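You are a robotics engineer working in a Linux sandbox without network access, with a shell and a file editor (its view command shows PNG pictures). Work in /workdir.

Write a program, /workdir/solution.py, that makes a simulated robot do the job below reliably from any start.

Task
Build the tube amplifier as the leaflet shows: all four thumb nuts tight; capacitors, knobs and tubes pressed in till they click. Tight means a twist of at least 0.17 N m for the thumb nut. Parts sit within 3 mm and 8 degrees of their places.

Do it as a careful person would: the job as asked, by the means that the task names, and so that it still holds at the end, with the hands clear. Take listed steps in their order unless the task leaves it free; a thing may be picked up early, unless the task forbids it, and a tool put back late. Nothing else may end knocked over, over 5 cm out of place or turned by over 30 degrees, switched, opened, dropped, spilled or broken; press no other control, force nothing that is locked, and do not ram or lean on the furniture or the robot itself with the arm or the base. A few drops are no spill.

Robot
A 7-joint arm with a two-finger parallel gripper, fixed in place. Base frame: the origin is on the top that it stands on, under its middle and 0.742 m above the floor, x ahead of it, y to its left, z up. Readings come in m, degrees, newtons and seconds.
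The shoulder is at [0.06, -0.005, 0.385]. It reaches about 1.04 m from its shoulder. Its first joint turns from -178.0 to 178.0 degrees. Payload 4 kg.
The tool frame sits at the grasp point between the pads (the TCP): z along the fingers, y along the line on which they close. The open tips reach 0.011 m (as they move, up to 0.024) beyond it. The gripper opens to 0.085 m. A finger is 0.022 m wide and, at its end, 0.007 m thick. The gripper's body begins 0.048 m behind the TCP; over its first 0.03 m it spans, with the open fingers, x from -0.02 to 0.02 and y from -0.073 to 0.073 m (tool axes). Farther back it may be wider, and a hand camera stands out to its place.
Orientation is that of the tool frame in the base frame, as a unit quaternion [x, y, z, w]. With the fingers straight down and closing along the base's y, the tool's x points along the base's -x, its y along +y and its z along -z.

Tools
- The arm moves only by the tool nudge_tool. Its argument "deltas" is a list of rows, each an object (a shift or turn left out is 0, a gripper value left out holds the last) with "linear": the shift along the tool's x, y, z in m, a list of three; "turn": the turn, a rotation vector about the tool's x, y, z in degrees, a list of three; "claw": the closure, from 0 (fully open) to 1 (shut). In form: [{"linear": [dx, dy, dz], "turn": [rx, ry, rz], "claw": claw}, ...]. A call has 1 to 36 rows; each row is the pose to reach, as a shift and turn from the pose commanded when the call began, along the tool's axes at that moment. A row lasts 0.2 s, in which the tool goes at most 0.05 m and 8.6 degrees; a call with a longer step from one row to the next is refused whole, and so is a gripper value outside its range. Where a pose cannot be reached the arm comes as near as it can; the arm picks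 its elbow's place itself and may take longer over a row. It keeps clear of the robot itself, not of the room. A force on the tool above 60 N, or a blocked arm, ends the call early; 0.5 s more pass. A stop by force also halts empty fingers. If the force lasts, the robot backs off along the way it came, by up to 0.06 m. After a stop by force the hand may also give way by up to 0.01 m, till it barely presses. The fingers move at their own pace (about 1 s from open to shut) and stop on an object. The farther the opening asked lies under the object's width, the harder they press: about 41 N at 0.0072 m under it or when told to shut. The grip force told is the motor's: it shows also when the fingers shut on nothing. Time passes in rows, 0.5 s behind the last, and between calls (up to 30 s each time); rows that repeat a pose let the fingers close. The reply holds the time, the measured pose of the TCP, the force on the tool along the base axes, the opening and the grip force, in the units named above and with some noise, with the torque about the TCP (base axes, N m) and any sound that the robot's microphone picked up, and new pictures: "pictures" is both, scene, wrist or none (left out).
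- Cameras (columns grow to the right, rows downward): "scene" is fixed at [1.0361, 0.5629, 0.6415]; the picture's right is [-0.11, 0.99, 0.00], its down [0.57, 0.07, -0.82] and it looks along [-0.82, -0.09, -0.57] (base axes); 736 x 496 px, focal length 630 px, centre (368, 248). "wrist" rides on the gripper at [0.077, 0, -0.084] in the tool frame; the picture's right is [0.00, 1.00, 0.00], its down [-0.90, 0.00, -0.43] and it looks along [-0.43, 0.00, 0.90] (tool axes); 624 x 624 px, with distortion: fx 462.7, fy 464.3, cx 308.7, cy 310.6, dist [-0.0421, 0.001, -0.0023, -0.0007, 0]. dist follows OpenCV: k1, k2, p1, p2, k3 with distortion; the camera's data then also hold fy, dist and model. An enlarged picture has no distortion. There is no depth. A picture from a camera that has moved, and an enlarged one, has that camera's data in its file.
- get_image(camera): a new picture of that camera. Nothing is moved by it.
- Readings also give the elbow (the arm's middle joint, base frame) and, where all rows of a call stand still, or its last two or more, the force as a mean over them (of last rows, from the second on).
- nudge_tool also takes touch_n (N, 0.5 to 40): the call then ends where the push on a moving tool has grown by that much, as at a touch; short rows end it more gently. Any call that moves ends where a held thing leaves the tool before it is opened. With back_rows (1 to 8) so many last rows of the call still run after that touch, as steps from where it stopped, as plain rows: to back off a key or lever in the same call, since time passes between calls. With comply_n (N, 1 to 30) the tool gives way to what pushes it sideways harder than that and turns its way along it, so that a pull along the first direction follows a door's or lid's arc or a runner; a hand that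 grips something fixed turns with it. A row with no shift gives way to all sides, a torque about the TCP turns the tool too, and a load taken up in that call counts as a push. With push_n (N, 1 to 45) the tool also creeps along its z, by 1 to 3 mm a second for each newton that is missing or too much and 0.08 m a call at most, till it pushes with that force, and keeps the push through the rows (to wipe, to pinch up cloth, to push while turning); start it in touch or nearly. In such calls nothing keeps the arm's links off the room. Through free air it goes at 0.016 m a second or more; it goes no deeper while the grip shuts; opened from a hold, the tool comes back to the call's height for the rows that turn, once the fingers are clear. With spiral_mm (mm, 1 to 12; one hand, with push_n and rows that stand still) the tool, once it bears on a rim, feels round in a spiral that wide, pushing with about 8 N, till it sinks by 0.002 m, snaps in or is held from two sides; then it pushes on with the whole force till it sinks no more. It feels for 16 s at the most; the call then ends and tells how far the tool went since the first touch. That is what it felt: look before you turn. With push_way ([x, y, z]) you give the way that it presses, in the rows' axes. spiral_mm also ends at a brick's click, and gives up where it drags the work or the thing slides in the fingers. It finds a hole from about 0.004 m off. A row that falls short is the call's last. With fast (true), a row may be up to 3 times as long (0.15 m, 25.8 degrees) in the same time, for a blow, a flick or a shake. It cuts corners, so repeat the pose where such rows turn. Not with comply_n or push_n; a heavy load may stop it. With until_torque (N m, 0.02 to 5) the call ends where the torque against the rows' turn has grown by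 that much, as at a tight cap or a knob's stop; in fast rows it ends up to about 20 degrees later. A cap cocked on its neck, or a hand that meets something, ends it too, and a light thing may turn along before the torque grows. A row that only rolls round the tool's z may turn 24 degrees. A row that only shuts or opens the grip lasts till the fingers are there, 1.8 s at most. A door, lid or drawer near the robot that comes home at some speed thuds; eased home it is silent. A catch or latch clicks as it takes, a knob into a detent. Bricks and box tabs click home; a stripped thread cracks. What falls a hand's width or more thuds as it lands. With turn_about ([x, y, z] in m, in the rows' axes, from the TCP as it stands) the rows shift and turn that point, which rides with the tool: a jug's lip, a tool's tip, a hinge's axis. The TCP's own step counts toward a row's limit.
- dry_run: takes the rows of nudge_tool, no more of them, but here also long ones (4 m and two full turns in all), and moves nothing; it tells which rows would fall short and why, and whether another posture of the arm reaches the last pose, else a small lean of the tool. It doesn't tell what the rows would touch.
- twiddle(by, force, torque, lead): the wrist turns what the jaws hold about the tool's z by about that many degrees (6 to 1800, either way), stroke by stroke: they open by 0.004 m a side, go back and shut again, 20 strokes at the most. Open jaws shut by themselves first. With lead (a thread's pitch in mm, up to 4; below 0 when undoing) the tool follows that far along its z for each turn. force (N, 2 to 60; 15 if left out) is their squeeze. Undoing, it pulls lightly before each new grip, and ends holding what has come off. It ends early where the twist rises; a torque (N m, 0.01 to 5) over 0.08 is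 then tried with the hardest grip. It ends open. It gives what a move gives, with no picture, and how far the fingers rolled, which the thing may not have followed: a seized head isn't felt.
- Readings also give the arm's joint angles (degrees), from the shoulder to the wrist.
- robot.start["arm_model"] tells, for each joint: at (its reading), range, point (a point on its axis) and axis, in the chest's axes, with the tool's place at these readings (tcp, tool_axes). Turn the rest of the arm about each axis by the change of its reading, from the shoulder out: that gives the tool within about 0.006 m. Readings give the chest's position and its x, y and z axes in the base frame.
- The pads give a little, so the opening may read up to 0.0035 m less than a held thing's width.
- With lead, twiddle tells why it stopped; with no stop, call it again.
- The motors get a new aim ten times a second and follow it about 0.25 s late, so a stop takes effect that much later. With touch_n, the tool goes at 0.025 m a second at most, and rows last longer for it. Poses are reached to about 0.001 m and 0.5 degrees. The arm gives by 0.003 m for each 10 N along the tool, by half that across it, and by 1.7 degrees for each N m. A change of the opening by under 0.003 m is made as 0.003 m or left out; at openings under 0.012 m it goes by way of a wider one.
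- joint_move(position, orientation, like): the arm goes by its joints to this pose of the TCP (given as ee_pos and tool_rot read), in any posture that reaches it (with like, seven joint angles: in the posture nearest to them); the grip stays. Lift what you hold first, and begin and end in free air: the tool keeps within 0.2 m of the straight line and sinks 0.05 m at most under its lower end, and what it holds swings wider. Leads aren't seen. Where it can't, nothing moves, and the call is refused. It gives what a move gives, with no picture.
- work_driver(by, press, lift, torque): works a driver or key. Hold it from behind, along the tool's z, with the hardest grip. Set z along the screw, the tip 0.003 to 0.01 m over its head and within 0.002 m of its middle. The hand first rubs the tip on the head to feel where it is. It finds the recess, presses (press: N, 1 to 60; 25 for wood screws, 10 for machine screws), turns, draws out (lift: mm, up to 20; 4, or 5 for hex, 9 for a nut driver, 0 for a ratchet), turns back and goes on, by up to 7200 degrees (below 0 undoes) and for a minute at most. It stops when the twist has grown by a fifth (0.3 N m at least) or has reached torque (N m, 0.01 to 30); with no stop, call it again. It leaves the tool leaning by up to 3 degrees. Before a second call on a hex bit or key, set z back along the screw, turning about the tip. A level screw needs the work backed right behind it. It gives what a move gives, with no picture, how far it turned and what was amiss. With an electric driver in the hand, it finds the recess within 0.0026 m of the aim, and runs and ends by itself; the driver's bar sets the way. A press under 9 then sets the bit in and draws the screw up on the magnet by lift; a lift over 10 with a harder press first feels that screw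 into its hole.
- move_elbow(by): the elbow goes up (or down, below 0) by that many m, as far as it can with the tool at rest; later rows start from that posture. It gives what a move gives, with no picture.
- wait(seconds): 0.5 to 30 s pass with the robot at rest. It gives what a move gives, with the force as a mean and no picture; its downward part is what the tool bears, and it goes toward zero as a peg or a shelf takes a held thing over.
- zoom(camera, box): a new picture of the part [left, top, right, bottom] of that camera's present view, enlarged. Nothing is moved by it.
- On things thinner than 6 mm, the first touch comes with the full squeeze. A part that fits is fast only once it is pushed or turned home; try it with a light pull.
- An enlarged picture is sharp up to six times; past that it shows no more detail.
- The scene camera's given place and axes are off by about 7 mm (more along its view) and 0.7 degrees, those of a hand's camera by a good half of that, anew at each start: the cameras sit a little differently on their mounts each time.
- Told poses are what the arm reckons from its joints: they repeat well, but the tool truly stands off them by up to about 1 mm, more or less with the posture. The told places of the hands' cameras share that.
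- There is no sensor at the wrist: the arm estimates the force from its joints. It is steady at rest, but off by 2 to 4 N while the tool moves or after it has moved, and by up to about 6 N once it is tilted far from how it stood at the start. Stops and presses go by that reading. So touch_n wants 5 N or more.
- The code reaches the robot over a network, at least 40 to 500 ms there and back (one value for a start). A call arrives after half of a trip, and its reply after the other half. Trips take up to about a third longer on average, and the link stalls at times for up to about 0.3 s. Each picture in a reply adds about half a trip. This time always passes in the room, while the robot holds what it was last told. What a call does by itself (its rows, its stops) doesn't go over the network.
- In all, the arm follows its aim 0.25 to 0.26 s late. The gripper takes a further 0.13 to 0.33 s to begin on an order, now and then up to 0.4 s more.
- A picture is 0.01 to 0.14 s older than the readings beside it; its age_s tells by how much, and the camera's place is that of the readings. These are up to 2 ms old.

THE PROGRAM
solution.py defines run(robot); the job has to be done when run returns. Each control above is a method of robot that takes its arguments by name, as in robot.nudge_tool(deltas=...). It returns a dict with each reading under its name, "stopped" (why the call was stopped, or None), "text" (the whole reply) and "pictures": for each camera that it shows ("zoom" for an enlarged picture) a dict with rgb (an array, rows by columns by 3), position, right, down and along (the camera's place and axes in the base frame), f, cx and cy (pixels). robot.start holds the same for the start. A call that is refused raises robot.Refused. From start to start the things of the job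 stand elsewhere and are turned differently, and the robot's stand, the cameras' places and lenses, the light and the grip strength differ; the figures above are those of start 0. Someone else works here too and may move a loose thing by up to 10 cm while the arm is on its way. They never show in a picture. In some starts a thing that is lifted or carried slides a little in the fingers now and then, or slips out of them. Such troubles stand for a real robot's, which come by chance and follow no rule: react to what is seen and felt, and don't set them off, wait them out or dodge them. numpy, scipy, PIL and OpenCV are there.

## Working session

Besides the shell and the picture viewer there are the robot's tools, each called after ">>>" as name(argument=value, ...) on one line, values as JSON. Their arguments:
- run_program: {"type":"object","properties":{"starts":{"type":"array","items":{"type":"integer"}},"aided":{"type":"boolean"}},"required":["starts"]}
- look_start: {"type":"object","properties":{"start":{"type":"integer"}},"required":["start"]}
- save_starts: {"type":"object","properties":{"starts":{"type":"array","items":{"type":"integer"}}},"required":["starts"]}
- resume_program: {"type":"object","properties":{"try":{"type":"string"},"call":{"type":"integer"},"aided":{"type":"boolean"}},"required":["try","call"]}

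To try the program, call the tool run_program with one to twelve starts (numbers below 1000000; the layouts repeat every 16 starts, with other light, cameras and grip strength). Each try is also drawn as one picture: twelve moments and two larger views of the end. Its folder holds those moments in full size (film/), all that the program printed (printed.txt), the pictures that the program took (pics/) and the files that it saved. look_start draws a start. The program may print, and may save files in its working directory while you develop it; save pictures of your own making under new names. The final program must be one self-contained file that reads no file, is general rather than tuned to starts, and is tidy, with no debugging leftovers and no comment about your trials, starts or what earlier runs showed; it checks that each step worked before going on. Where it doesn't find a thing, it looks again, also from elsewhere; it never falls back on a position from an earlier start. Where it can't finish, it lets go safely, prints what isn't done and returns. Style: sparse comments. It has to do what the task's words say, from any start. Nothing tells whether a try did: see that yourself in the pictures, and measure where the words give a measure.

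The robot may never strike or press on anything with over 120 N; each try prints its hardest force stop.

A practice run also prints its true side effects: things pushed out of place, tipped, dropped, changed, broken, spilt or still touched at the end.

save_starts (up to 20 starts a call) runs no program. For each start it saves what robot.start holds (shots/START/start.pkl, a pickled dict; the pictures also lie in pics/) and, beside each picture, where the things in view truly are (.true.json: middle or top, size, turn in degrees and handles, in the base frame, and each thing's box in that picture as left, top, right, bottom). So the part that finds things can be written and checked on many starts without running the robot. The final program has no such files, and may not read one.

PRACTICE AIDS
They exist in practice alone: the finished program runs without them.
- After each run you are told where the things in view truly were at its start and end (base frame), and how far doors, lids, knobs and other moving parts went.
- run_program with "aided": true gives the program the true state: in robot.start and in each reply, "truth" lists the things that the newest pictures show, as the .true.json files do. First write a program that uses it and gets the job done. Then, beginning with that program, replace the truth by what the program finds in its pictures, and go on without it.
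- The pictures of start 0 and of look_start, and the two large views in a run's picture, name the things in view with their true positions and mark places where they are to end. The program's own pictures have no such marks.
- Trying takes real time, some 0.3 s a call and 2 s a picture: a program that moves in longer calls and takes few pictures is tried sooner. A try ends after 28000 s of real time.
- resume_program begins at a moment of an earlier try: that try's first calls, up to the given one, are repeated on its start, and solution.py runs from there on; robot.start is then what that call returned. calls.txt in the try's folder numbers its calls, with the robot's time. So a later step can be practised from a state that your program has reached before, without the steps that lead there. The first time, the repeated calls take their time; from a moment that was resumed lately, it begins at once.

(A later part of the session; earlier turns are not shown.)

```bash
cd /workdir; cat src/27_parts.py src/30_bench.py src/33_spot.py
```

```text
class Patch:
    """A square of a view round a point, with its edges' directions as doubled angles."""

    def __init__(self, view, point, half, density):
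        self.view, self.half = view, half
        self.pitch, self.middle = view.scale(point) / density, view.project(point)
        pixels = self.middle + self.pitch * grid(half, half, 1)[..., :2]
        self.rgb = sample(view.soft(max(round(self.pitch) / 2, 0.7)), pixels)
        logs = np.log(self.rgb + 12)
        field = np.sum((cv2.Scharr(logs, -1, 1, 0) + 1j * cv2.Scharr(logs, -1, 0, 1)) ** 2, axis=-1) / 32 ** 2
        field /= np.abs(field) + 0.5 * ndimage.maximum_filter(np.abs(field), 5) + 0.025 ** 2
        self.field = (1.5 * field * ndimage.minimum_filter(view.shows(pixels), 3)).astype(np.complex64)

    def cells(self, points):
        return (self.view.project(points) - self.middle) / self.pitch + self.half

    def trace(self, T, points, tangents):
        """The cells of an outline, and the factors that make matching edges count as 1."""
        start, end = self.cells(apply(T, points)), self.cells(apply(T, points + 0.1 * tangents))
        return start, (-(unit(end - start) @ [1, -1j]) ** 2).astype(np.complex64)


def likely_axes(shape):
    tilts, step = ((0, 62, 77, 92, 107), 7) if shape is TUBE else ((0, 17, 30, 42, 58, 74, 90), 12)
    return np.array([rot(side * Z) @ rot(tilt * Y) @ Z for tilt in tilts
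                     for side in np.linspace(0, 360, int(360 / step * np.sin(np.radians(tilt))) + 1, endpoint=False)])


def guess_poses(views, palette, shape, point, radius, levels):
    """Poses on one of the levels, with the part's core near the point, each after how well it suits the views."""
    density = 0.75 if shape is TUBE else 1.0
    axes = likely_axes(shape)
    spots = grid(radius, radius, 1 / density).reshape(-1, 3)
    spots = spots[norm(spots) <= radius] + point * [1, 1, 0] + np.multiply.outer(levels, Z)[:, None]
    offsets = shape.depth(axes)[:, None] * Z - shape.core * axes * [1, 1, 0]
    scores = np.zeros((len(axes), *spots.shape[:2]))
    margin = int(1.2 * density * np.hypot(shape.radius, shape.half - shape.core)) + 2
    half = int(density * (radius + 20))
    for view in views:
        patch = Patch(view, point, half + margin, density)
        windows = np.lib.stride_tricks.sliding_window_view(patch.field, (2 * half + 1,) * 2)
        colour = cv2.GaussianBlur(palette.likeness(shape, patch.rgb), (0, 0), 3)[margin:-margin, margin:-margin]
        for score, axis, offset in zip(scores, axes, offsets):
            T = pose(spots.mean((0, 1)) + offset, rot(swing(Z, axis)))
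            cells, factors = patch.trace(T, *shape.outline(apply(inverse(T), view.eye), 2 / density))
            column, row = np.clip(cells - patch.cells(apply(T, shape.core * Z)) + margin + 0.5, 0, 2 * margin).astype(int).T
            match = np.tensordot(factors, windows[row, column], 1).real / len(cells) + 0.2 * colour
            score += sample(match, patch.cells(spots + offset + shape.core * axis) - margin, border=cv2.BORDER_CONSTANT)
    scores = scores.reshape(len(axes), -1)
    return zip(scores.max(1), pose(spots.reshape(-1, 3)[scores.argmax(1)] + offsets, rot(swing(Z, axes))))


def agreement(views, palette, shape, T, others=()):
    """How well edges and colour bear out a part at T, from 0 to about 1."""
    edges, colours, whole = [], [], 0
    for view in views:
        whole += len(shape.outline(apply(inverse(T), view.eye))[0])
        patch = Patch(view, T[:3, 3], int(4 * max(shape.half, shape.radius)), min(view.scale(T[:3, 3]), 2))
        cells, factors = patch.trace(T, *seen_outline(view, shape, T, others))
        edges += list((factors * (sample(np.dstack([patch.field.real, patch.field.imag]), cells) @ [1, 1j])).real)
        inside = np.concatenate([rim(0, 0, 0.8 * shape.radius, shape.core + z)[0] for z in (-3, 3)])
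        colours.append(palette.likeness(shape, sample(patch.rgb, patch.cells(apply(T, inside)))).mean())
    return np.sum(edges) / max(len(edges) + 10, 0.75 * whole) * min(0.3 + (4 if shape is TUBE else 2) * np.mean(colours), 1)


def match_part(views, palette, shape, point, radius, levels, others, hints):
    """The best pose of a part near the point or one of the hints, after how well it agrees with the views."""
    guesses = [guess for tier in np.unique((levels - levels.min()) // 14) for guess in
               guess_poses(views, palette, shape, point, radius, levels[(levels - levels.min()) // 14 == tier])]
    starts, found = [], []
    for _, T in sorted(guesses, key=lambda guess: -guess[0])[:30]:
        slants = [angle_between(T[:3, 2], start[:3, 2]) for start in starts]
        if len(starts) < 4 and all(20 < slant < (181 if shape is TUBE else 160) for slant in slants) or T[2, 2] == 1:
            starts.append(T)
    for T in starts + hints:
        upright = T[2, 2] > 0.999
        for reaches in ([2, 1.5], [1, 0.8]):
            T, _ = fit_pose(views, shape, T, [2, 2, 1, *[0 if upright else 5] * 3], reaches, others)
        found.append((agreement(views, palette, shape, T, others) + 0.03 * upright, T))
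    return max(found, key=lambda one: one[0])


# ---------------------------------------------------------------- moving and looking

class Thing:
    def __init__(self, shape, T):
        self.shape, self.T = shape, T
        self.fitted, self.failed, self.rest = shape is PLINTH, [], None

    @property
    def solids(self):
        return placed(self.shape.solids, self.T)


class Bench:
    """What is known of the workbench, and the arm's ways over it."""

    def __init__(self, robot):
        self.robot, self.arm = robot, Arm(robot)
        self.held, self.grip = None, None
        self.forget()

    def forget(self):
        self.mount, self.mat, self.palette = None, None, None
        self.things = []
        self.unknown = [block(0, 0, 3000, 3000, -100, 90)]

    def obstacles(self, *without):
        solids = STAND + ([] if self.mat is None else placed([TABLE, *MAT.solids, *FITTINGS], self.mat))
        return solids + [solid for thing in self.things if thing not in (self.held, *without) for solid in thing.solids]

    def loose(self, shape):
        return [thing for thing in self.things if thing.shape is shape and not thing.fitted]

    def missing(self, shape):
        return COUNTS[shape] - sum(thing.shape is shape for thing in self.things)

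    def on_plinth(self, thing):
        plinth = self.things[0].solids[0]
        return plinth.distance(apply(thing.T, thing.shape.skin) * [1, 1, 0] + plinth.T[2, 3] * Z).min() < 0

    def built(self):
        return [thing for thing in self.things if thing.fitted]

    def tops(self):
        """The solids of the big parts that a small part can lie on."""
        return [solid for thing in self.things if thing is not self.held and thing.shape not in COUNTS
                for solid in thing.solids if solid.half[0] > 11]

    def ground(self, points):
        """The height of the highest flat top under each point."""
        heights = np.full(np.shape(points)[:-1], self.mat[2, 3] + TABLE_TOP)
        for top in placed([*MAT.solids, HOLDER], self.mat) + self.tops():
            over = top.distance(points * [1, 1, 0] + top.T[2, 3] * Z) < 0
            heights = np.where(over, np.maximum(heights, top.T[2, 3] + top.half[2]), heights)
        return heights

    def levels(self, point, radius):
        return np.unique(self.ground(point + grid(radius, radius, 8)).round(2))

    def body(self, gap=None):
        """The hand and what it holds, as spheres."""
        spheres = hand_spheres(self.arm.gap if gap is None else gap)
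        if self.held:
            spheres = np.concatenate([spheres, as_spheres(apply(self.grip, self.held.shape.skin))])
        return spheres

    def routes(self, goal, gap):
        """Ways to goal, as the poses to rise to and to sink from, whose first and last legs are free."""
        arm, solids = self.arm, self.obstacles() + self.unknown

        def tops(T, body, height, shifts):
            for top in (arm.raised(T, height, sideways) for sideways in shifts):
                room = clearance(np.array([T, *arm.line(T, top, 8)]), body, solids, 12)
                if room.min() >= room[0] - 1:
                    yield top

        for shifts, height in itertools.product(((0,), (70, -70, 160, -160)), (120, 170, 230, 320, 420)):
            pairs = zip(tops(arm.aim, self.body(), height, shifts), tops(goal, self.body(gap), height, shifts))
            yield from itertools.islice(pairs, 1)

    def travel(self, goal, gap=None, beyond=None):
        """Goes to goal through free air, into a posture from which the arm can go on to beyond."""
        arm, solids = self.arm, self.obstacles() + self.unknown
        if norm((arm.aim - arm.pose)[:3, 3]) > 2.5:
            arm.aim = arm.pose
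        beyond = goal if beyond is None else beyond
        body, ideal = np.concatenate([self.body(), self.body(gap)]), arm.posture(beyond)

        def path(*stops):
            return np.concatenate([arm.line(a, b, 12, 4) for a, b in zip(stops, stops[1:])])

        def usable(q):
            low, high = np.minimum(PASSING_SPAN[0], q[0] - 3), np.maximum(PASSING_SPAN[1], q[0] + 3)
            return np.all((q > low) & (q < high)) and arm.keeps_clear(q, solids)

        for rise, sink in self.routes(goal, gap):
            if clearance(path(rise, sink), body, solids, 15).min() >= 15:
                q = arm.track(arm.joints, path(arm.aim, rise, sink, goal, beyond))
                if usable(q) and strain(q[-1]) < min(strain(ideal) + 1, 100):
                    self.foreseen = q[-1]  #D
                    return self.glide([rise, sink, goal], gap)
        for rise, sink in self.routes(goal, gap):
            up, down = arm.track(arm.joints, path(arm.aim, rise)), arm.track(ideal, path(beyond, goal, sink))
            if usable(up) and usable(down) and (postures := self.joint_way(up[-1], down[-1], body, solids)):
                print('  JOINTS', len(postures), ideal.round(), end=' ')  #D
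                self.glide([rise])
                with contextlib.suppress(self.robot.Refused):
                    for q in postures:
                        if arm.by_joints(sink if q is postures[-1] else arm.links(q)[0], q):
                            raise Trouble("the arm was stopped on its way")
                    return self.glide([sink, sink, goal], gap)
                print('REFUSED')  #D
        R.note('noway', goal=goal, gap=gap, beyond=beyond); save(self, f'noway{R.n}')  #D
        raise Trouble("there is no free way")

    def joint_way(self, start, goal, body, solids):
        """Postures by which the joints get from start to goal, if need be with the arm drawn up midway."""
        detours = itertools.product((0, -25, 25), (-15, -30, -45), [0], (0, -25, -50), [0], [0], [0])
        for middle in [[], *([(start + goal) / 2 + detour] for detour in sorted(detours, key=norm))]:
            legs = list(zip([start, *middle], [*middle, goal]))
            postures = np.concatenate([np.linspace(a, b, 40) for a, b in legs])
            swept = np.array([self.arm.links(q)[0] for q in postures])
            if (all(strain(q) < 100 for q in middle) and self.arm.keeps_clear(postures, solids)
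                    and clearance(swept, body, solids, 35).min() >= 35):
                return [q for a, b in legs for q in np.linspace(a, b, int(np.abs(b - a)[:6].max() / 80) + 2)[1:]]
        return []

    def glide(self, stops, gap=None):
        """Runs straight from stop to stop; the fingers move between the first two."""
        arm, poses, gaps = self.arm, [], []
        for k, (a, b) in enumerate(zip([arm.aim, *stops], stops)):
            leg = [] if np.allclose(a, b) else [a] * bool(poses) + list(arm.line(a, b))
            if k == 1 and gap is not None and abs(gap - arm.gap) > 2:
                leg += [b] * int(3 + abs(gap - arm.gap) / 17 - len(leg))
            poses += leg
            gaps += [gap if k else None] * len(leg)
        stopped = arm.follow(poses, gaps)
        if stopped:
            raise Trouble(f"the arm stopped on its way ({stopped})")

    def viewpoints(self, point, distance, wanted, wide, without):
        """Tool poses from which the camera sees the point from about the wanted side, the best first."""
        arm, solids = self.arm, self.obstacles() + self.unknown
        screens = [solid for solid in self.obstacles(*without) if solid.distance(point) > 1]
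        leans = [0 * X] + [lean * rot(side * Z) @ X for lean in (10, 20, 32, 45) for side in range(0, 360, 45)]
        sides = rot(swing(Z, wanted)) @ rot(leans)
        eyes = point + distance * sides[:, :, 2]
        covered = np.array([hidden(np.r_[[point], rim(*point[:2], 16, point[2] + 5, count=8)[0]], eye, screens)
                            for eye in eyes])
        slants = [(0, 0), (6, 0)] if wide else itertools.product((-3, 9, 20), (-16, 0, 16))
        rays = rot([[up, across, 0] for up, across in slants])
        aims = (rot(np.arange(0, 360, 20)[:, None, None] * Z) @ DOWN @ np.swapaxes(rays, 1, 2)).reshape(-1, 3, 3)
        poses = pose(eyes, sides @ aims[:, None]) @ inverse(LENS)
        q = arm.posture(poses)
        cost = (norm(leans) / 6 + 100 * covered[:, 0] + 15 * covered.mean(1) + norm(q - arm.joints) / 80
                + 1.5 * strain(q) + angle_between(poses[..., :3, 2], -Z) / 60)
        poses = poses[cost < 100][np.argsort(cost[cost < 100])]
        for first in range(0, len(poses), 40):
            some = poses[first:first + 40]
            yield from some[clearance(some, self.body(None if self.held else OPEN), solids) > 18]

    def picture(self, point=None, half=None):
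        """A picture from the hand's camera: all that it sees, or half mm round a point."""
        size = np.array(self.robot.start["pictures"]["wrist"]["rgb"].shape[1::-1])
        mount = np.eye(4) if self.mount is None else self.mount
        low, span = np.zeros(2), size
        if half:
            whole = View(self.robot.start["pictures"]["wrist"], mount)
            local = apply(inverse(self.arm.pose @ LENS @ mount), point)
            span = np.clip(2 * half * whole.focal[0] / local[2], size / 6, size)
            low = np.clip(whole.pixels(local) - span / 2, 0, size - span)
        box = np.round(np.r_[low, low + span]).astype(int).tolist()
        view = View(self.robot.zoom(camera="wrist", box=box)["pictures"]["zoom"], mount)
        view.tool = view.told @ inverse(LENS)
        view.blinds = placed(hand_blinds(self.arm.gap), view.tool)
        for solid in view.blinds:
            view.cover(solid.corners(10 if self.mount is None else 1))
        return view

    def look(self, point, distance, wanted=Z, half=None, without=()):
        for goal in itertools.islice(self.viewpoints(point, distance, wanted, half is None, without), 0, 30, 10):
            try:
                self.travel(goal, None if self.held else OPEN)
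                return self.picture(point, half)
            except Trouble as trouble:  #D
                print('look', trouble)  #D
            except Trouble:
                continue
        raise Trouble("no place to look from")


SURE = {CAPACITOR: 0.5, NUT: 0.6, KNOB: 0.6, TUBE: 0.47, SPACER: 0.6}


def blobs(bench, views, shape, atop):
    """Points where the views show a patch of a part's colour, the clearest first; atop includes the big parts."""
    points = apply(bench.mat, grid(590, 375, 2) - 58 * Y)
    points[..., 2] = bench.ground(points) + min(shape.half, 12)
    votes, count = np.zeros((2, *points.shape[:2]), np.float32)
    screens = STAND[:3] + placed(SCREENS, bench.mat) + [
        solid for thing in bench.things for solid in thing.solids if solid.half[0] < 50 or not atop]
    narrow, hole, long = (2 * int(size) + 1 for size in (shape.radius / 4, 3 * (shape is CAPACITOR), 7 + shape.half / 2))
    for view in views:
        view = view.without(screens)
        pixels = view.project(points)
        looks = [bench.palette.likeness(like, view.soft(1)) for like in ((TUBE, PLATE) if shape is TUBE else (shape,))]
        vote = sample(np.max(looks, axis=0), pixels) * view.shows(pixels)
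        votes += cv2.morphologyEx(vote, cv2.MORPH_CLOSE, np.ones((hole, hole)))
        count += view.shows(pixels)
    share = np.minimum(votes / (count + 0.3), 1)
    share -= np.max([cv2.morphologyEx(share, cv2.MORPH_OPEN, np.ones(line)) for line in ((1, long), (long, 1))], axis=0)
    blobs.map = np.dstack([share, share, count == 0])  #D
    share = cv2.morphologyEx(share, cv2.MORPH_OPEN, np.ones((narrow, narrow)))
    strength = cv2.GaussianBlur(share, (0, 0), (shape.radius + shape.half) / 8)
    peaks = (strength == ndimage.maximum_filter(strength, 9)) & (strength > 0.06)
    found = list(points[peaks][np.argsort(-strength[peaks])])
    return [apply(bench.mat, [x, y, 20]) for x, y in HOLES if shape is TUBE] + found


def perches(bench):
    """Points over the narrow tops of the big parts, where a part that fell does not stand out by its colour."""
    points = np.concatenate([apply(top.T, (grid(*top.half[:2] - 8, 15) + top.half[2] * Z).reshape(-1, 3))
                             for top in bench.tops() if top.half[0] < 50])
    return points[points[:, 2] > bench.ground(points) - 1] + 8 * Z


def match_near(bench, views, shape, point, radius, without=()):
    others = [solid for solid in bench.obstacles(*without) if solid.distance(point) < 250]
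    showing = [view for view in views if view.shows(view.project(point + grid(8, 8, 8))).all()
               and not hidden(point[None] + 8 * Z, view.eye, others)[0]]
    if not showing:
        return 0.0, None
    showing.sort(key=lambda view: norm(view.eye - point))
    levels = bench.levels(point, radius + shape.half + 10)
    if shape is TUBE and placed([HOLDER], bench.mat)[0].distance(point) < 40:
        levels = np.r_[levels, bench.mat[2, 3] + 2.7]
    hints = [thing.T for thing in without if abs(thing.T[2, 2]) < 0.98]
    return match_part(showing[:3], bench.palette, shape, point, radius, levels, others, hints)


def match_slab(bench, views, shape, point, half, without=(), tilted=False, hints=()):
    """The pose of a big part whose foot is about level with the point, and how well the views bear it out."""
    slab, screens = shape.solids[0], placed(SCREENS, bench.mat)
    top, size = (slab.T[2, 3] + slab.half[2]) * Z, 2 * slab.half[:2]
    masks = [bench.palette.likeness(shape, view.soft(1.5)) for view in views]
    others = [] if bench.unknown else bench.obstacles(*without)
    spread = [8, 8, 12 * (bench.mount is None or tilted), 5 * tilted, 5 * tilted, 3]

    def refined(start):
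        T, share = fit_pose(views, shape, start, spread, [7, 5, 3, 2, 1.5], others)
        face = apply(T, top + grid(*slab.half[:2] - 4, 6).reshape(-1, 3))
        coloured = [np.mean(sample(mask, view.project(face)) * view.shows(view.project(face))
                            * ~hidden(face, view.eye, others + placed(shape.solids, T)))
                    for view, mask in zip(views, masks)]
        match_slab.seen = max(coloured, default=0)  #D
        return T, share * min(3 * max(coloured, default=0), 1)

    fits = [(pose(point), 0.0), *map(refined, hints)]
    for _ in range(3):
        if not views or max(share for _, share in fits) > 0.72:
            break
        left = [view.without(screens) for view in views]
        T, _ = find_rectangle(left, masks, size, pose(point + top, bench.mat[:3, :3]), half,
                              placed([OVER_TABLE], bench.mat), 0.6 * tilted)
        T = (tilt_rectangle(left, masks, size, T) if tilted else T) @ pose(-top)
        fits += [refined(T @ turned(angle * Z)) for angle in (0, 180)[:1 if shape is PLINTH else 2]]
        screens += placed([slab], T)
    return max(fits, key=lambda fit: fit[1])


def close_views(bench, point, half, sides, without=(), distance=250):
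    """Enlarged views of a point, from those of the sides that the camera gets to."""
    views, sides = [], list(sides)
    while sides:
        eye = (bench.arm.pose @ LENS)[:3, 3]
        side = sides.pop(int(np.argmin(angle_between(np.array(sides), eye - point))))
        with contextlib.suppress(Trouble):
            views.append(bench.look(point, distance, side, half, without))
    return views


def flanks(bench, point):
    across = np.cross(Z, unit((point - bench.arm.shoulder) * [1, 1, 0]))
    return [Z + 0.45 * across, Z - 0.45 * across]


def taken(bench, T):
    return any(solid.distance(T[:3, 3]) < 3 for thing in bench.things for solid in thing.solids)


def add_parts(bench, views, shape, atop=False):
    """Adds the parts of this kind that the views show to the known things; doubtful ones get a close look."""
    radius, sure, doubtful = 12 - shape.core, SURE[shape], []
    for point in blobs(bench, views, shape, atop)[:bench.missing(shape) + 9] + list(perches(bench)) * atop:
        if bench.missing(shape):
            score, T = match_near(bench, views, shape, point, radius)
            if score > sure and not taken(bench, T):
                print('S', shape.name, round(score, 2), where(bench, T))  #D
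                bench.things.append(Thing(shape, T))
            elif score > 0.45 * sure:
                doubtful.append((score, T))
    for score, T in sorted(doubtful, key=lambda one: -one[0]):
        if bench.missing(shape) and not taken(bench, T):
            print('S?', shape.name, round(score, 2), end=' ')  #D
            close = close_views(bench, T[:3, 3], 60, flanks(bench, T[:3, 3]))
            score, T = match_near(bench, close, shape, apply(T, shape.core * Z), radius)
            if score > 0.7 * sure and not taken(bench, T):
                bench.things.append(Thing(shape, T))
            print(round(score, 2), T is not None and where(bench, T))  #D
```

```bash
cd /workdir; cat src/40_planning.py src/45_survey.py
```

```text
# ---------------------------------------------------------------- planning

Move = collections.namedtuple("Move", "cost pitch width gap grip take leave")
BACK = pose(-45 * Z)
LIFT = 16 * Z
PITCHES = (0, 10, 20, 30, 35, 45, 55, 60, 75, 90, 105, 120, 135, 150)


def grips(shape, pitch):
    """Ways to hold a thing across its handle with the hand pitched against it: costs and poses in the tool frame."""
    middle, half, tip = shape.handle.T[:3, 3], shape.handle.half[2] - 1, tip_reach(2 * shape.handle.half[0])
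    line = middle + np.linspace(-half, half, 40)[:, None] * Z
    found = []
    for along, bite, side in itertools.product(np.linspace(-1, 1, 3) * (half - 6) if half > 8 else [0],
                                               (1, 2, 3, 4, 5, 7, 9, 12), (-8, -4, 0, 4, 8) if pitch else [0]):
        grip = pose([side, 0, tip - bite], rot(pitch * Y) @ DOWN @ rot(90 * Z)) @ pose(-middle - along * Z)
        x, _, z = apply(grip, line).T
        touching = (np.abs(x) < 10.5) & (z < tip - 0.5)
        length = touching.mean() * 2 * half
        if length > min(half, 8) and not (shape is TUBE and touching[0]):
            inset = np.mean(tip - z[touching])
            found.append((3 * max(1 - length / min(2 * half, 18), 0) + 5 / inset + max(inset - 11, 0) / 4
                          + (x[touching].mean() / 7) ** 2 + along * (shape is TUBE) / 20, grip))
    return tuple(map(np.array, zip(*found)))


def grip_families(shape, steepest):
    """Groups of like grips, as (pitch, width, costs, poses in the tool frame)."""
    handle = shape.handle
    for pitch in sorted({way * pitch for way in (-1, 1) for pitch in PITCHES if pitch <= steepest}, key=abs):
        costs, held = grips(shape, pitch)
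        for turn in {BOARD: (0, 180), PLATE: (0, 90, 180, 270)}.get(shape, [0]):
            yield pitch, 2 * handle.half[0], costs, held @ handle.T @ turned(turn * Z) @ inverse(handle.T)
    for way in (-90, 90) * (steepest == 180):
        bites = np.array([0.8, 0.5, 0.3]) * shape.radius
        yield 90, 2 * shape.half, 6 + 5 / bites, pose((tip_reach(2 * shape.half) - bites[:, None]) * Z, rot(way * X))


def reach_cost(arm, tools):
    """How awkward it is to work at these tool poses."""
    lean = angle_between(tools[..., :3, 2], -Z)
    stops = (tools, shifted(tools, 3 * LIFT), tools @ BACK, arm.raised(tools @ BACK, 150, 60))
    return (np.max([strain(arm.posture(T)) for T in stops], axis=0)
            + (lean / 50) ** 2 + 100 * (lean > 80) + 2 * np.abs(tools[..., 2, 1]))


def room_cost(tools, gaps, solids, rise, back=BACK):
    """How cramped it is to come, grip and go at these tool poses; 100 where the hand does not fit."""
    hand = np.concatenate([hand_spheres(gap) for gap in gaps])
    fingers, rest = hand[hand[:, 3] < 5], hand[hand[:, 3] >= 5]
    cost, behind = np.zeros(len(tools)), tools @ back
    for part, stop in ((fingers[fingers[:, 2] > fingers[:, 2].max() - 3], tools), (rest, tools), (fingers, tools),
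                       (fingers, 0.7 * tools + 0.3 * behind), (fingers, behind), (rest, behind),
                       (rest, shifted(tools, rise)), (rest, shifted(behind, LIFT))):
        least, enough = (3, 14) if part is rest else (1, 2.5)
        left = cost < 100
        room = clearance(stop[left], part, solids, enough)
        cost[left] = np.maximum(cost[left], np.where(room < least, 100, 1.5 * (enough - room) / (enough - least)))
    return cost


def plan_move(bench, thing, places, steepest=180, pitch_cost=0.0, skew=0):
    """The best way to take a thing and leave it at one of the places, or None.

    With skew, the closing fingers turn the thing by that angle.
    """
    arm, shape, solids = bench.arm, thing.shape, bench.obstacles(thing)
    starts, spins = [thing.T], np.eye(4)[None]
    if isinstance(shape, Round):
        axis = thing.T[:3, 2]
        pivots = [Z, -Z] if abs(axis[2]) < 0.5 else rot(np.arange(0, 360, 45)[:, None] * Z) @ X
        axes = list(rot(skew * np.array(pivots)) @ axis) if skew else [axis]
        axes += [-axis for axis in axes if shape is SPACER and axis[2] < 0.8]
        starts = [pose(thing.T[:3, 3], rot(heading(axis) * Z) @ rot(angle_between(axis, Z) * Y)) for axis in axes]
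        spins = turned(np.arange(0, 360, 10)[:, None] * Z)
    ends = [np.concatenate([T @ spins for T in poses]) for poses in (starts, places)]
    best = Move(50, *[None] * 6)
    for pitch, width, costs, held in grip_families(shape, steepest):
        gaps = np.minimum([width + 10 + skew, width + 8], OPEN)
        total = costs + pitch_cost * abs(pitch) + thing.failed.count((width, pitch)) * 2
        rough = [reach_cost(arm, end @ inverse(held[costs.argmin()])) for end in ends]
        chosen = []
        for end, gap, reach, rise, later in zip(ends, gaps, rough, (LIFT, 3 * LIFT), (rough[1].min(), 0)):
            tools = end @ inverse(held)[:, None]
            left = total[:, None] + reach + later < best.cost
            extra = np.full(left.shape, 100.0)
            if left.any():
                extra[left] = room_cost(tools[left], (gap, width), solids, rise)
                extra[extra < 100] += reach_cost(arm, tools[extra < 100])
            total = total + extra.min(1)
            chosen.append(tools[np.arange(len(held)), extra.argmin(1)])
        k = total.argmin()
        if total[k] < best.cost:
            best = Move(total[k], pitch, width, gaps[0], held[k], chosen[0][k], chosen[1][k])
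    return best if best.width else None


def free_spots(bench, count, without=()):
    """Points on the mat or the table, in easy reach, with room round them and well in from the table's edge."""
    local = (grid(440, 220, 20) - 80 * Y).reshape(-1, 3)
    points = apply(bench.mat, local)
    around = bench.ground(points[:, None] + grid(40, 40, 20).reshape(-1, 3))
    points[:, 2] = around.max(1)
    fixed = bench.obstacles(*without)
    room = np.min([solid.distance(points + 6 * Z) for solid in fixed if solid.half[0] < 400], axis=0)
    out = (points - bench.arm.shoulder)[:, :2]
    cost = (np.abs(norm(out) - 600) / 4 + 3 * np.maximum(heading(out) - 70, 0) - np.minimum(room, 90)
            + np.maximum(-240 - local[:, 1], 0) / 2 + 1000 * ((np.ptp(around, axis=1) > 1) | (room < 30) | (norm(out) > 690)))
    found = []
    for _ in range(count):
        found.append(points[cost.argmin()])
        cost += 100 * (norm(points - found[-1]) < 90)
    return found


def plan_regrasp(bench, thing):
    """A move that leaves a part where it is easier to take: upright, about to tip upright, or else on its side."""
    arm, shape, spots = bench.arm, thing.shape, free_spots(bench, 5, [thing])

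    def resting(tilt, sides, count):
        turns = [(spot, rot((heading(arm.shoulder - spot) + side) * Z) @ rot(tilt * Y))
                 for spot in spots[:count] for side in sides]
        return np.array([pose(spot + shape.depth(R[:, 2]) * Z, R) for spot, R in turns])

    lying = resting(92 if shape is TUBE else 90, range(-100, 101, 25), 5)
    costs, held = grips(shape, 55)
    tools = lying @ turned(np.array([[[90]], [[-90]]]) * Z) @ inverse(held[costs.argmin()])
    tools = np.where(tools[0, :, 2:3, 2:3] < 0, tools[0], tools[1])
    later = reach_cost(arm, tools) + room_cost(shifted(tools, LIFT), [OPEN], bench.obstacles(thing), LIFT)
    choices = [(resting(0, [0], 3), 90)] * (shape is not TUBE)
    choices += [(resting(30, (120, 180, 240), 2), 90)] * (shape in (NUT, KNOB)) + [(lying[np.argsort(later)[:8]], 180)]
    for skew in (0, 20, 35, 50) if abs(thing.T[2, 2]) < 0.5 else (0, 10):
        for places, steepest in choices:
            if move := plan_move(bench, thing, places, steepest - skew, skew=skew):
                return move
    return None


def leanings(step, rolls):
    leans = itertools.product(range(0, 360, step), (4, 20, 35, 47, 57, 66, 73, 79), rolls)
    side, lean, roll = np.array(list(leans)).T[..., None]
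    return rot(side * Z) @ rot(lean * Y) @ DOWN @ rot(roll * Z)


def tips_at(points, turns, gap, finger=0):
    """Tool poses that have the lowest edge or corner of both finger tips, or of one, at the points."""
    low = np.clip(-3 * turns[..., 2, :], -1, 1) * [11, 3.75 if finger else gap / 2 + 7.5, 0]
    return (pose(points, turns) @ pose(-low - [0, finger * (gap / 2 + 3.75), tip_reach(gap)])).reshape(-1, 4, 4)


def pockets(bench, thing, solids):
    """Places round a part where the hand could grip it: their points, closing lines and the skew that they allow."""
    arm, shape, centre, axis = bench.arm, thing.shape, thing.T[:3, 3], thing.T[:3, 2]
    points = np.r_[centre[:2], bench.ground(centre) + 4] + grid(120, 120, 15).reshape(-1, 3)
    points = points[clearance(pose(points), as_spheres(rim(0, 0, shape.radius, 0)[0]), solids) > 0]
    turns, found = leanings(12, (-20, 0, 20, 180)), []
    for skew in (0, 35)[:1 + (abs(axis[2]) < 0.5)]:
        gap = 2 * shape.radius + 10 + skew
        tools = arm.within_reach(tips_at(points[:, None] - 2 * Z, turns, gap))
        tools = np.random.default_rng(0).permutation(tools)[:30000]
        tools = tools[room_cost(tools, [gap], solids, LIFT) < 100]
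        tools = tools[reach_cost(arm, tools) < 100]
        found.append((tools[:, :3, 3] + tip_reach(gap) * tools[:, :3, 2], tools[:, :3, 1], np.full(len(tools), skew)))
    return [np.concatenate(column) for column in zip(*found)]


def remoteness(T, points, lines, skews):
    """How far a part at T has to be shifted and turned to get into the nearest few of these pockets."""
    turn = np.maximum(np.abs(90 - angle_between(lines, T[:3, 2])) - skews, 0)
    return np.sort(np.r_[np.hypot(norm((points - T[:3, 3])[:, :2]), 0.8 * turn), np.full(60, 200)])[:60].mean()


def pushed(T, along, shift):
    """About where a part gets to if the point that far along its axis is pushed by the shift."""
    axis = T[:3, 2] * [1, 1, 0]
    spin = np.cross(axis, shift) * along / (400 + along ** 2)
    return nudged(T, np.r_[shift - np.cross(spin, along * axis), np.degrees(spin)])


def strokes(arm, thing, pushes, gap, finger, solids):
    """For each push the best way to make it with a finger tip: its cost and the tool's first pose."""
    shape, centre, axis = thing.shape, thing.T[:3, 3], thing.T[:3, 2]
    below, above, hand = shape.depth(axis), shape.depth(-axis), hand_spheres(gap)
    tip = hand[(hand[:, 2] > tip_reach(gap) - 16) & (finger * hand[:, 1] >= 0)]
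    turns = leanings(4, range(0, 360, 45))
    tools = tips_at(centre + above * Z, turns, gap, finger)
    rough = (strain(arm.posture(shifted(tools, 15 * unit(arm.shoulder - centre)))) + turns[:, 2, 2]
             - clearance(tools, hand, solids, 12))
    turns = turns[np.argsort(rough + np.random.default_rng(len(thing.failed)).uniform(0, 3, len(rough)))[:150]]
    for along, shift in pushes:
        way = unit(shift)
        rolls = abs(axis[2]) < 0.4 and abs(axis @ way) < 0.3
        points = [centre + along * axis * [1, 1, 0] - back * way + height * Z
                  for back in range(3, int(shape.depth(np.array([1, 0, abs(axis @ way)]))) + 15, 4)
                  for height in (2.5 - below, 0, above - 5, above - 2)]
        tools = arm.within_reach(tips_at(np.array(points)[:, None], turns, gap, finger))
        before, after = (clearance(shifted(tools, ahead * way), tip, thing.solids) for ahead in (0, 5))
        square = (before - after) / 5
        fits = (before > -2.5) & (after < 0) & ((before > 2) & (square > 0.6) | rolls & (square > -0.1))
        bite = -clearance(shifted(tools, 10 * way), tip[tip[:, 3] == 0], thing.solids)
        cost = np.where(fits, 10 * (1 - square) + (before < 2) + 3 * np.maximum(4.5 - bite, 0), 100.0)
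        for stop in (tools, shifted(tools, shift), shifted(tools, shift / 2)):
            cost[cost < 100] += room_cost(stop[cost < 100], [gap], solids, 3 * LIFT, np.eye(4))
            cost[cost < 100] += reach_cost(arm, stop[cost < 100])
        yield min(zip(cost, tools), key=lambda one: one[0], default=(100, None))


def plan_shove(bench, thing):
    """A push that gets a part nearer to where it can be gripped: opening, tool pose, point pushed and shift."""
    arm, shape = bench.arm, thing.shape
    solids = [solid for solid in bench.obstacles(thing) if solid.distance(thing.T[:3, 3]) < 400]
    goals, gains, pushes, found = pockets(bench, thing, solids), [], [], []
    for along, side in itertools.product((-22, -10, 0, 10, 22) if shape is TUBE else [0], range(0, 360, 15)):
        path = np.linspace(0, 40 * rot((heading(thing.T[:3, 2]) + side) * Z) @ X, 9)
        poses = np.array([pushed(thing.T, along, 0.75 * shift) for shift in path])
        room = clearance(shifted(poses, 3 * Z), as_spheres(shape.skin), solids)
        far = [remoteness(T, *goals) for T in poses[:np.cumprod(room > min(room[0], 1) - 0.5).sum()]]
        if far[0] - min(far) > 1.5:
            gains.append(far[0] - min(far))
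            pushes.append((along, path[max(np.argmin(far), 3)]))
    for gap, finger in ((0, 0), (OPEN, 1), (OPEN, -1)):
        for gain, (along, shift), (cost, tool) in zip(gains, pushes, strokes(arm, thing, pushes, gap, finger, solids)):
            if cost < 100:
                found.append((cost - gain + 3 * thing.failed.count((gap, along)), gap, tool, along, shift))
    print('   strokes', len(goals[0]), round(remoteness(thing.T, *goals)), len(pushes), [(round(c), round(g), a, round(norm(s)), round(heading(s) - heading(bench.mat[:3, 0]))) for c, g, t, a, s in sorted(found, key=lambda one: one[0])[:3]])  #D
    if not found:
        raise Trouble(f"the hand does not get at the {shape.name}")
    return min(found, key=lambda one: one[0])[1:]


# ---------------------------------------------------------------- surveying

def find_mat(bench):
    views = [View(bench.robot.start["pictures"]["scene"], np.eye(4))]
    for bearing in (45, 20, 65, 0):
        spot = bench.arm.shoulder * [1, 1, 0] + rot(bearing * Z) @ X * 520
        for _ in range(3):
            views.append(bench.look(spot, 640))
            T, share = find_rectangle(views, map(blue_sheet, views), (840, 320), pose([300, 300, 4]), 900)
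            if share < 0.4:
                break
            if norm(T[:3, 3] - spot) < 50 and share > 0.75:
                bench.mat = T if T[:3, 1] @ (T[:3, 3] - bench.arm.shoulder) > 0 else T @ turned(180 * Z)
                bench.palette = Palette(views[1:], bench.mat)
                return
            spot = T[:3, 3]
    raise Trouble("the mat is not to be seen")


def fit_mount(views, T, mount, reaches, fingers):
    """Refines the camera's mount and the board's pose together; with the open fingers in view, the lens too."""
    def changed(x):
        lens = np.eye(3) + np.array([[x[12], 0, x[13]], [0, x[12], x[14]], [0, 0, 0]]) / 100
        return nudged(mount, x[6:]) @ pose(rotation=lens)

    points, tangents = pad_edges(OPEN)
    sights = []
    for view in views:
        view.remount(mount)
        sights.append((view, *seen_outline(view, BOARD, T),
                       lambda x, told=view.told: inverse(told @ changed(x)) @ nudged(T, x)))
        if fingers:
            sights.append((view, points, tangents, lambda x: inverse(LENS @ changed(x))))
    x, share = fit_edges(sights, [9, 9, 0 if fingers else 9, 0, 0, 3, 9, 9, 9, 1, 1, 1] + [0.3 * fingers] * 3, reaches)
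    for view in views:
        view.remount(changed(x))
    return nudged(T, x), changed(x), share


def match_fingers(views, mount, distance=280):
    """Of the mounts that see the same at that distance, the one that lays the pads' edges best on the pictures."""
    shifts = np.array(list(itertools.product(*[np.arange(-4, 4.1, 0.4)] * 2, np.arange(-6, 6.1, 0.6))))
    zooms = np.eye(3) - shifts[:, 2, None, None] / distance * np.diag(Z)
    mounts = mount @ pose(shifts, rot(np.degrees(np.cross(shifts, Z) / distance)) @ zooms)
    points, tangents = pad_edges(OPEN)
    back = inverse(LENS @ mounts)
    start, end = (views[0].pixels(p @ np.swapaxes(back[:, :3, :3], 1, 2) + back[:, None, :3, 3])
                  for p in (points, points + tangents))
    across = unit(end - start)[..., ::-1] * [1, -1]
    steps = [norm(sample(view.soft(1), start + across) - sample(view.soft(1), start - across)) for view in views]
    return mounts[np.sqrt(steps).sum((0, 2)).argmax()]


def refine_mount(views, T, mount):
    T, mount, _ = fit_mount(views, T, match_fingers(views, mount), [1.5, 1, 0.7], True)
    return fit_mount(views, T, mount, [0.7, 0.5], True)


def calibrate(bench, turn):
    """Finds how the hand's camera truly sits, from views of the board; returns the board's pose and the views."""
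    for spot in ((-230, 40), (0, 0), (250, 0), (-100, -220), (200, -220)):
        views = [bench.look(apply(bench.mat, [*spot, 0]), 420)]
        T, share = match_slab(bench, views, BOARD, bench.mat[:3, 3], 600)
        if share > 0.7:
            break
    seen = [T[:3, 3]]
    for lean, side, distance in ((0, 0, 240), (28, -110, 300), (25, -10, 270), (20, 60, 300), (25, 180, 260)):
        views.append(bench.look(T[:3, 3], distance, bench.mat[:3, :3] @ rot((side + turn) * Z) @ rot(lean * Y) @ Z))
        T, share = match_slab(bench, views[-1:], BOARD, T[:3, 3], 240)
        if share < 0.7:
            raise Trouble("the board is not to be seen")
        seen.append(T[:3, 3])
    slopes = np.concatenate([np.c_[np.eye(3), -view.told[:3, :3]] for view in views])
    x = np.linalg.lstsq(slopes, np.concatenate(seen), rcond=None)[0]
    T, mount = pose(x[:3], T[:3, :3]), pose(x[3:])
    for reaches in ([5, 4, 3], [2, 1.5, 1]):
        T, mount, share = fit_mount(views, T, mount, reaches, False)
    if share < 0.7:
        raise Trouble("the views of the board do not agree")
    bench.mount = mount
    return T, views


def feel_height(bench):
    """Touches a free spot with the finger tips; returns how much higher it is than it looked."""
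    arm, spot = bench.arm, free_spots(bench, 1)[0]
    tool = pose(spot + tip_reach(0) * Z, rot(heading(arm.shoulder - spot) * Z) @ DOWN)
    bench.travel(shifted(tool, 35 * Z), 0)
    touched = (arm.follow(arm.line(arm.aim, shifted(tool, 7 * Z), 5), touch_n=8)
               or arm.follow(arm.line(arm.aim, shifted(tool, -10 * Z), 0.7), touch_n=6))
    rise = arm.pose[2, 3] - tool[2, 3]
    print('touch', round(rise, 1))  #D
    arm.follow(arm.line(arm.aim, shifted(tool, 45 * Z), 15))
    if not touched or abs(rise) > 7:
        raise Trouble("the bench is not where it looked to be")
    return rise


def overview(bench):
    spots = [(-270, 40), (-200, -200), (30, -250), (300, -250), (380, -30), (340, 200), (90, 110), (-90, 110), (60, -80)]
    views = []
    for x, y in spots:
        with contextlib.suppress(Trouble):
            views.append(bench.look(apply(bench.mat, [x, y, 0]), 400))
    return views


def find_things(bench, views):
    bench.mat, _ = find_rectangle(views, map(blue_sheet, views), (840, 320), bench.mat, 520)
    bench.mat, _ = fit_pose(views, MAT, bench.mat, [9, 9, 0, 0, 0, 2], [14, 10, 6, 4, 2])
    bench.palette = Palette(views, bench.mat)
    for shape in (PLINTH, BOARD, PLATE):
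        T, share = match_slab(bench, views, shape, bench.mat[:3, 3], 580)
        print('S', shape.name, round(share, 2), where(bench, T))  #D
        if share < 0.4:
            raise Trouble(f"the {shape.name} is not to be seen")
        bench.things.append(Thing(shape, T))
    for shape in COUNTS:
        add_parts(bench, views, shape)
    bench.unknown = []


def survey(bench, attempt):
    """Finds the mat, the camera's mount, the height of the bench and all things on it."""
    bench.forget()
    bench.arm.leave_mast()
    find_mat(bench)
    board, board_views = calibrate(bench, 25 * attempt)
    bench.mat[2, 3] = board[2, 3]
    views = overview(bench)
    for reaches in ([6, 4, 3], [2, 1.5, 1]):
        board, bench.mount, _ = fit_mount(board_views + views, board, bench.mount, reaches, False)
    board, bench.mount, _ = refine_mount(board_views + views, board, bench.mount)
    bench.mat[2, 3] = board[2, 3]
    find_things(bench, views)
    rise = feel_height(bench) * Z
    _, bench.mount, share = refine_mount(board_views + views, shifted(board, rise), bench.mount @ pose(-rise))
    print('mount', bench.mount[:3, 3], share)  #D
    bench.mat = shifted(bench.mat, rise)
    for thing in bench.things:
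        thing.T, _ = fit_pose(views, thing.shape, shifted(thing.T, rise), [2, 2, 0, 0, 0, 1], [3, 2],
                              bench.obstacles(thing))
```

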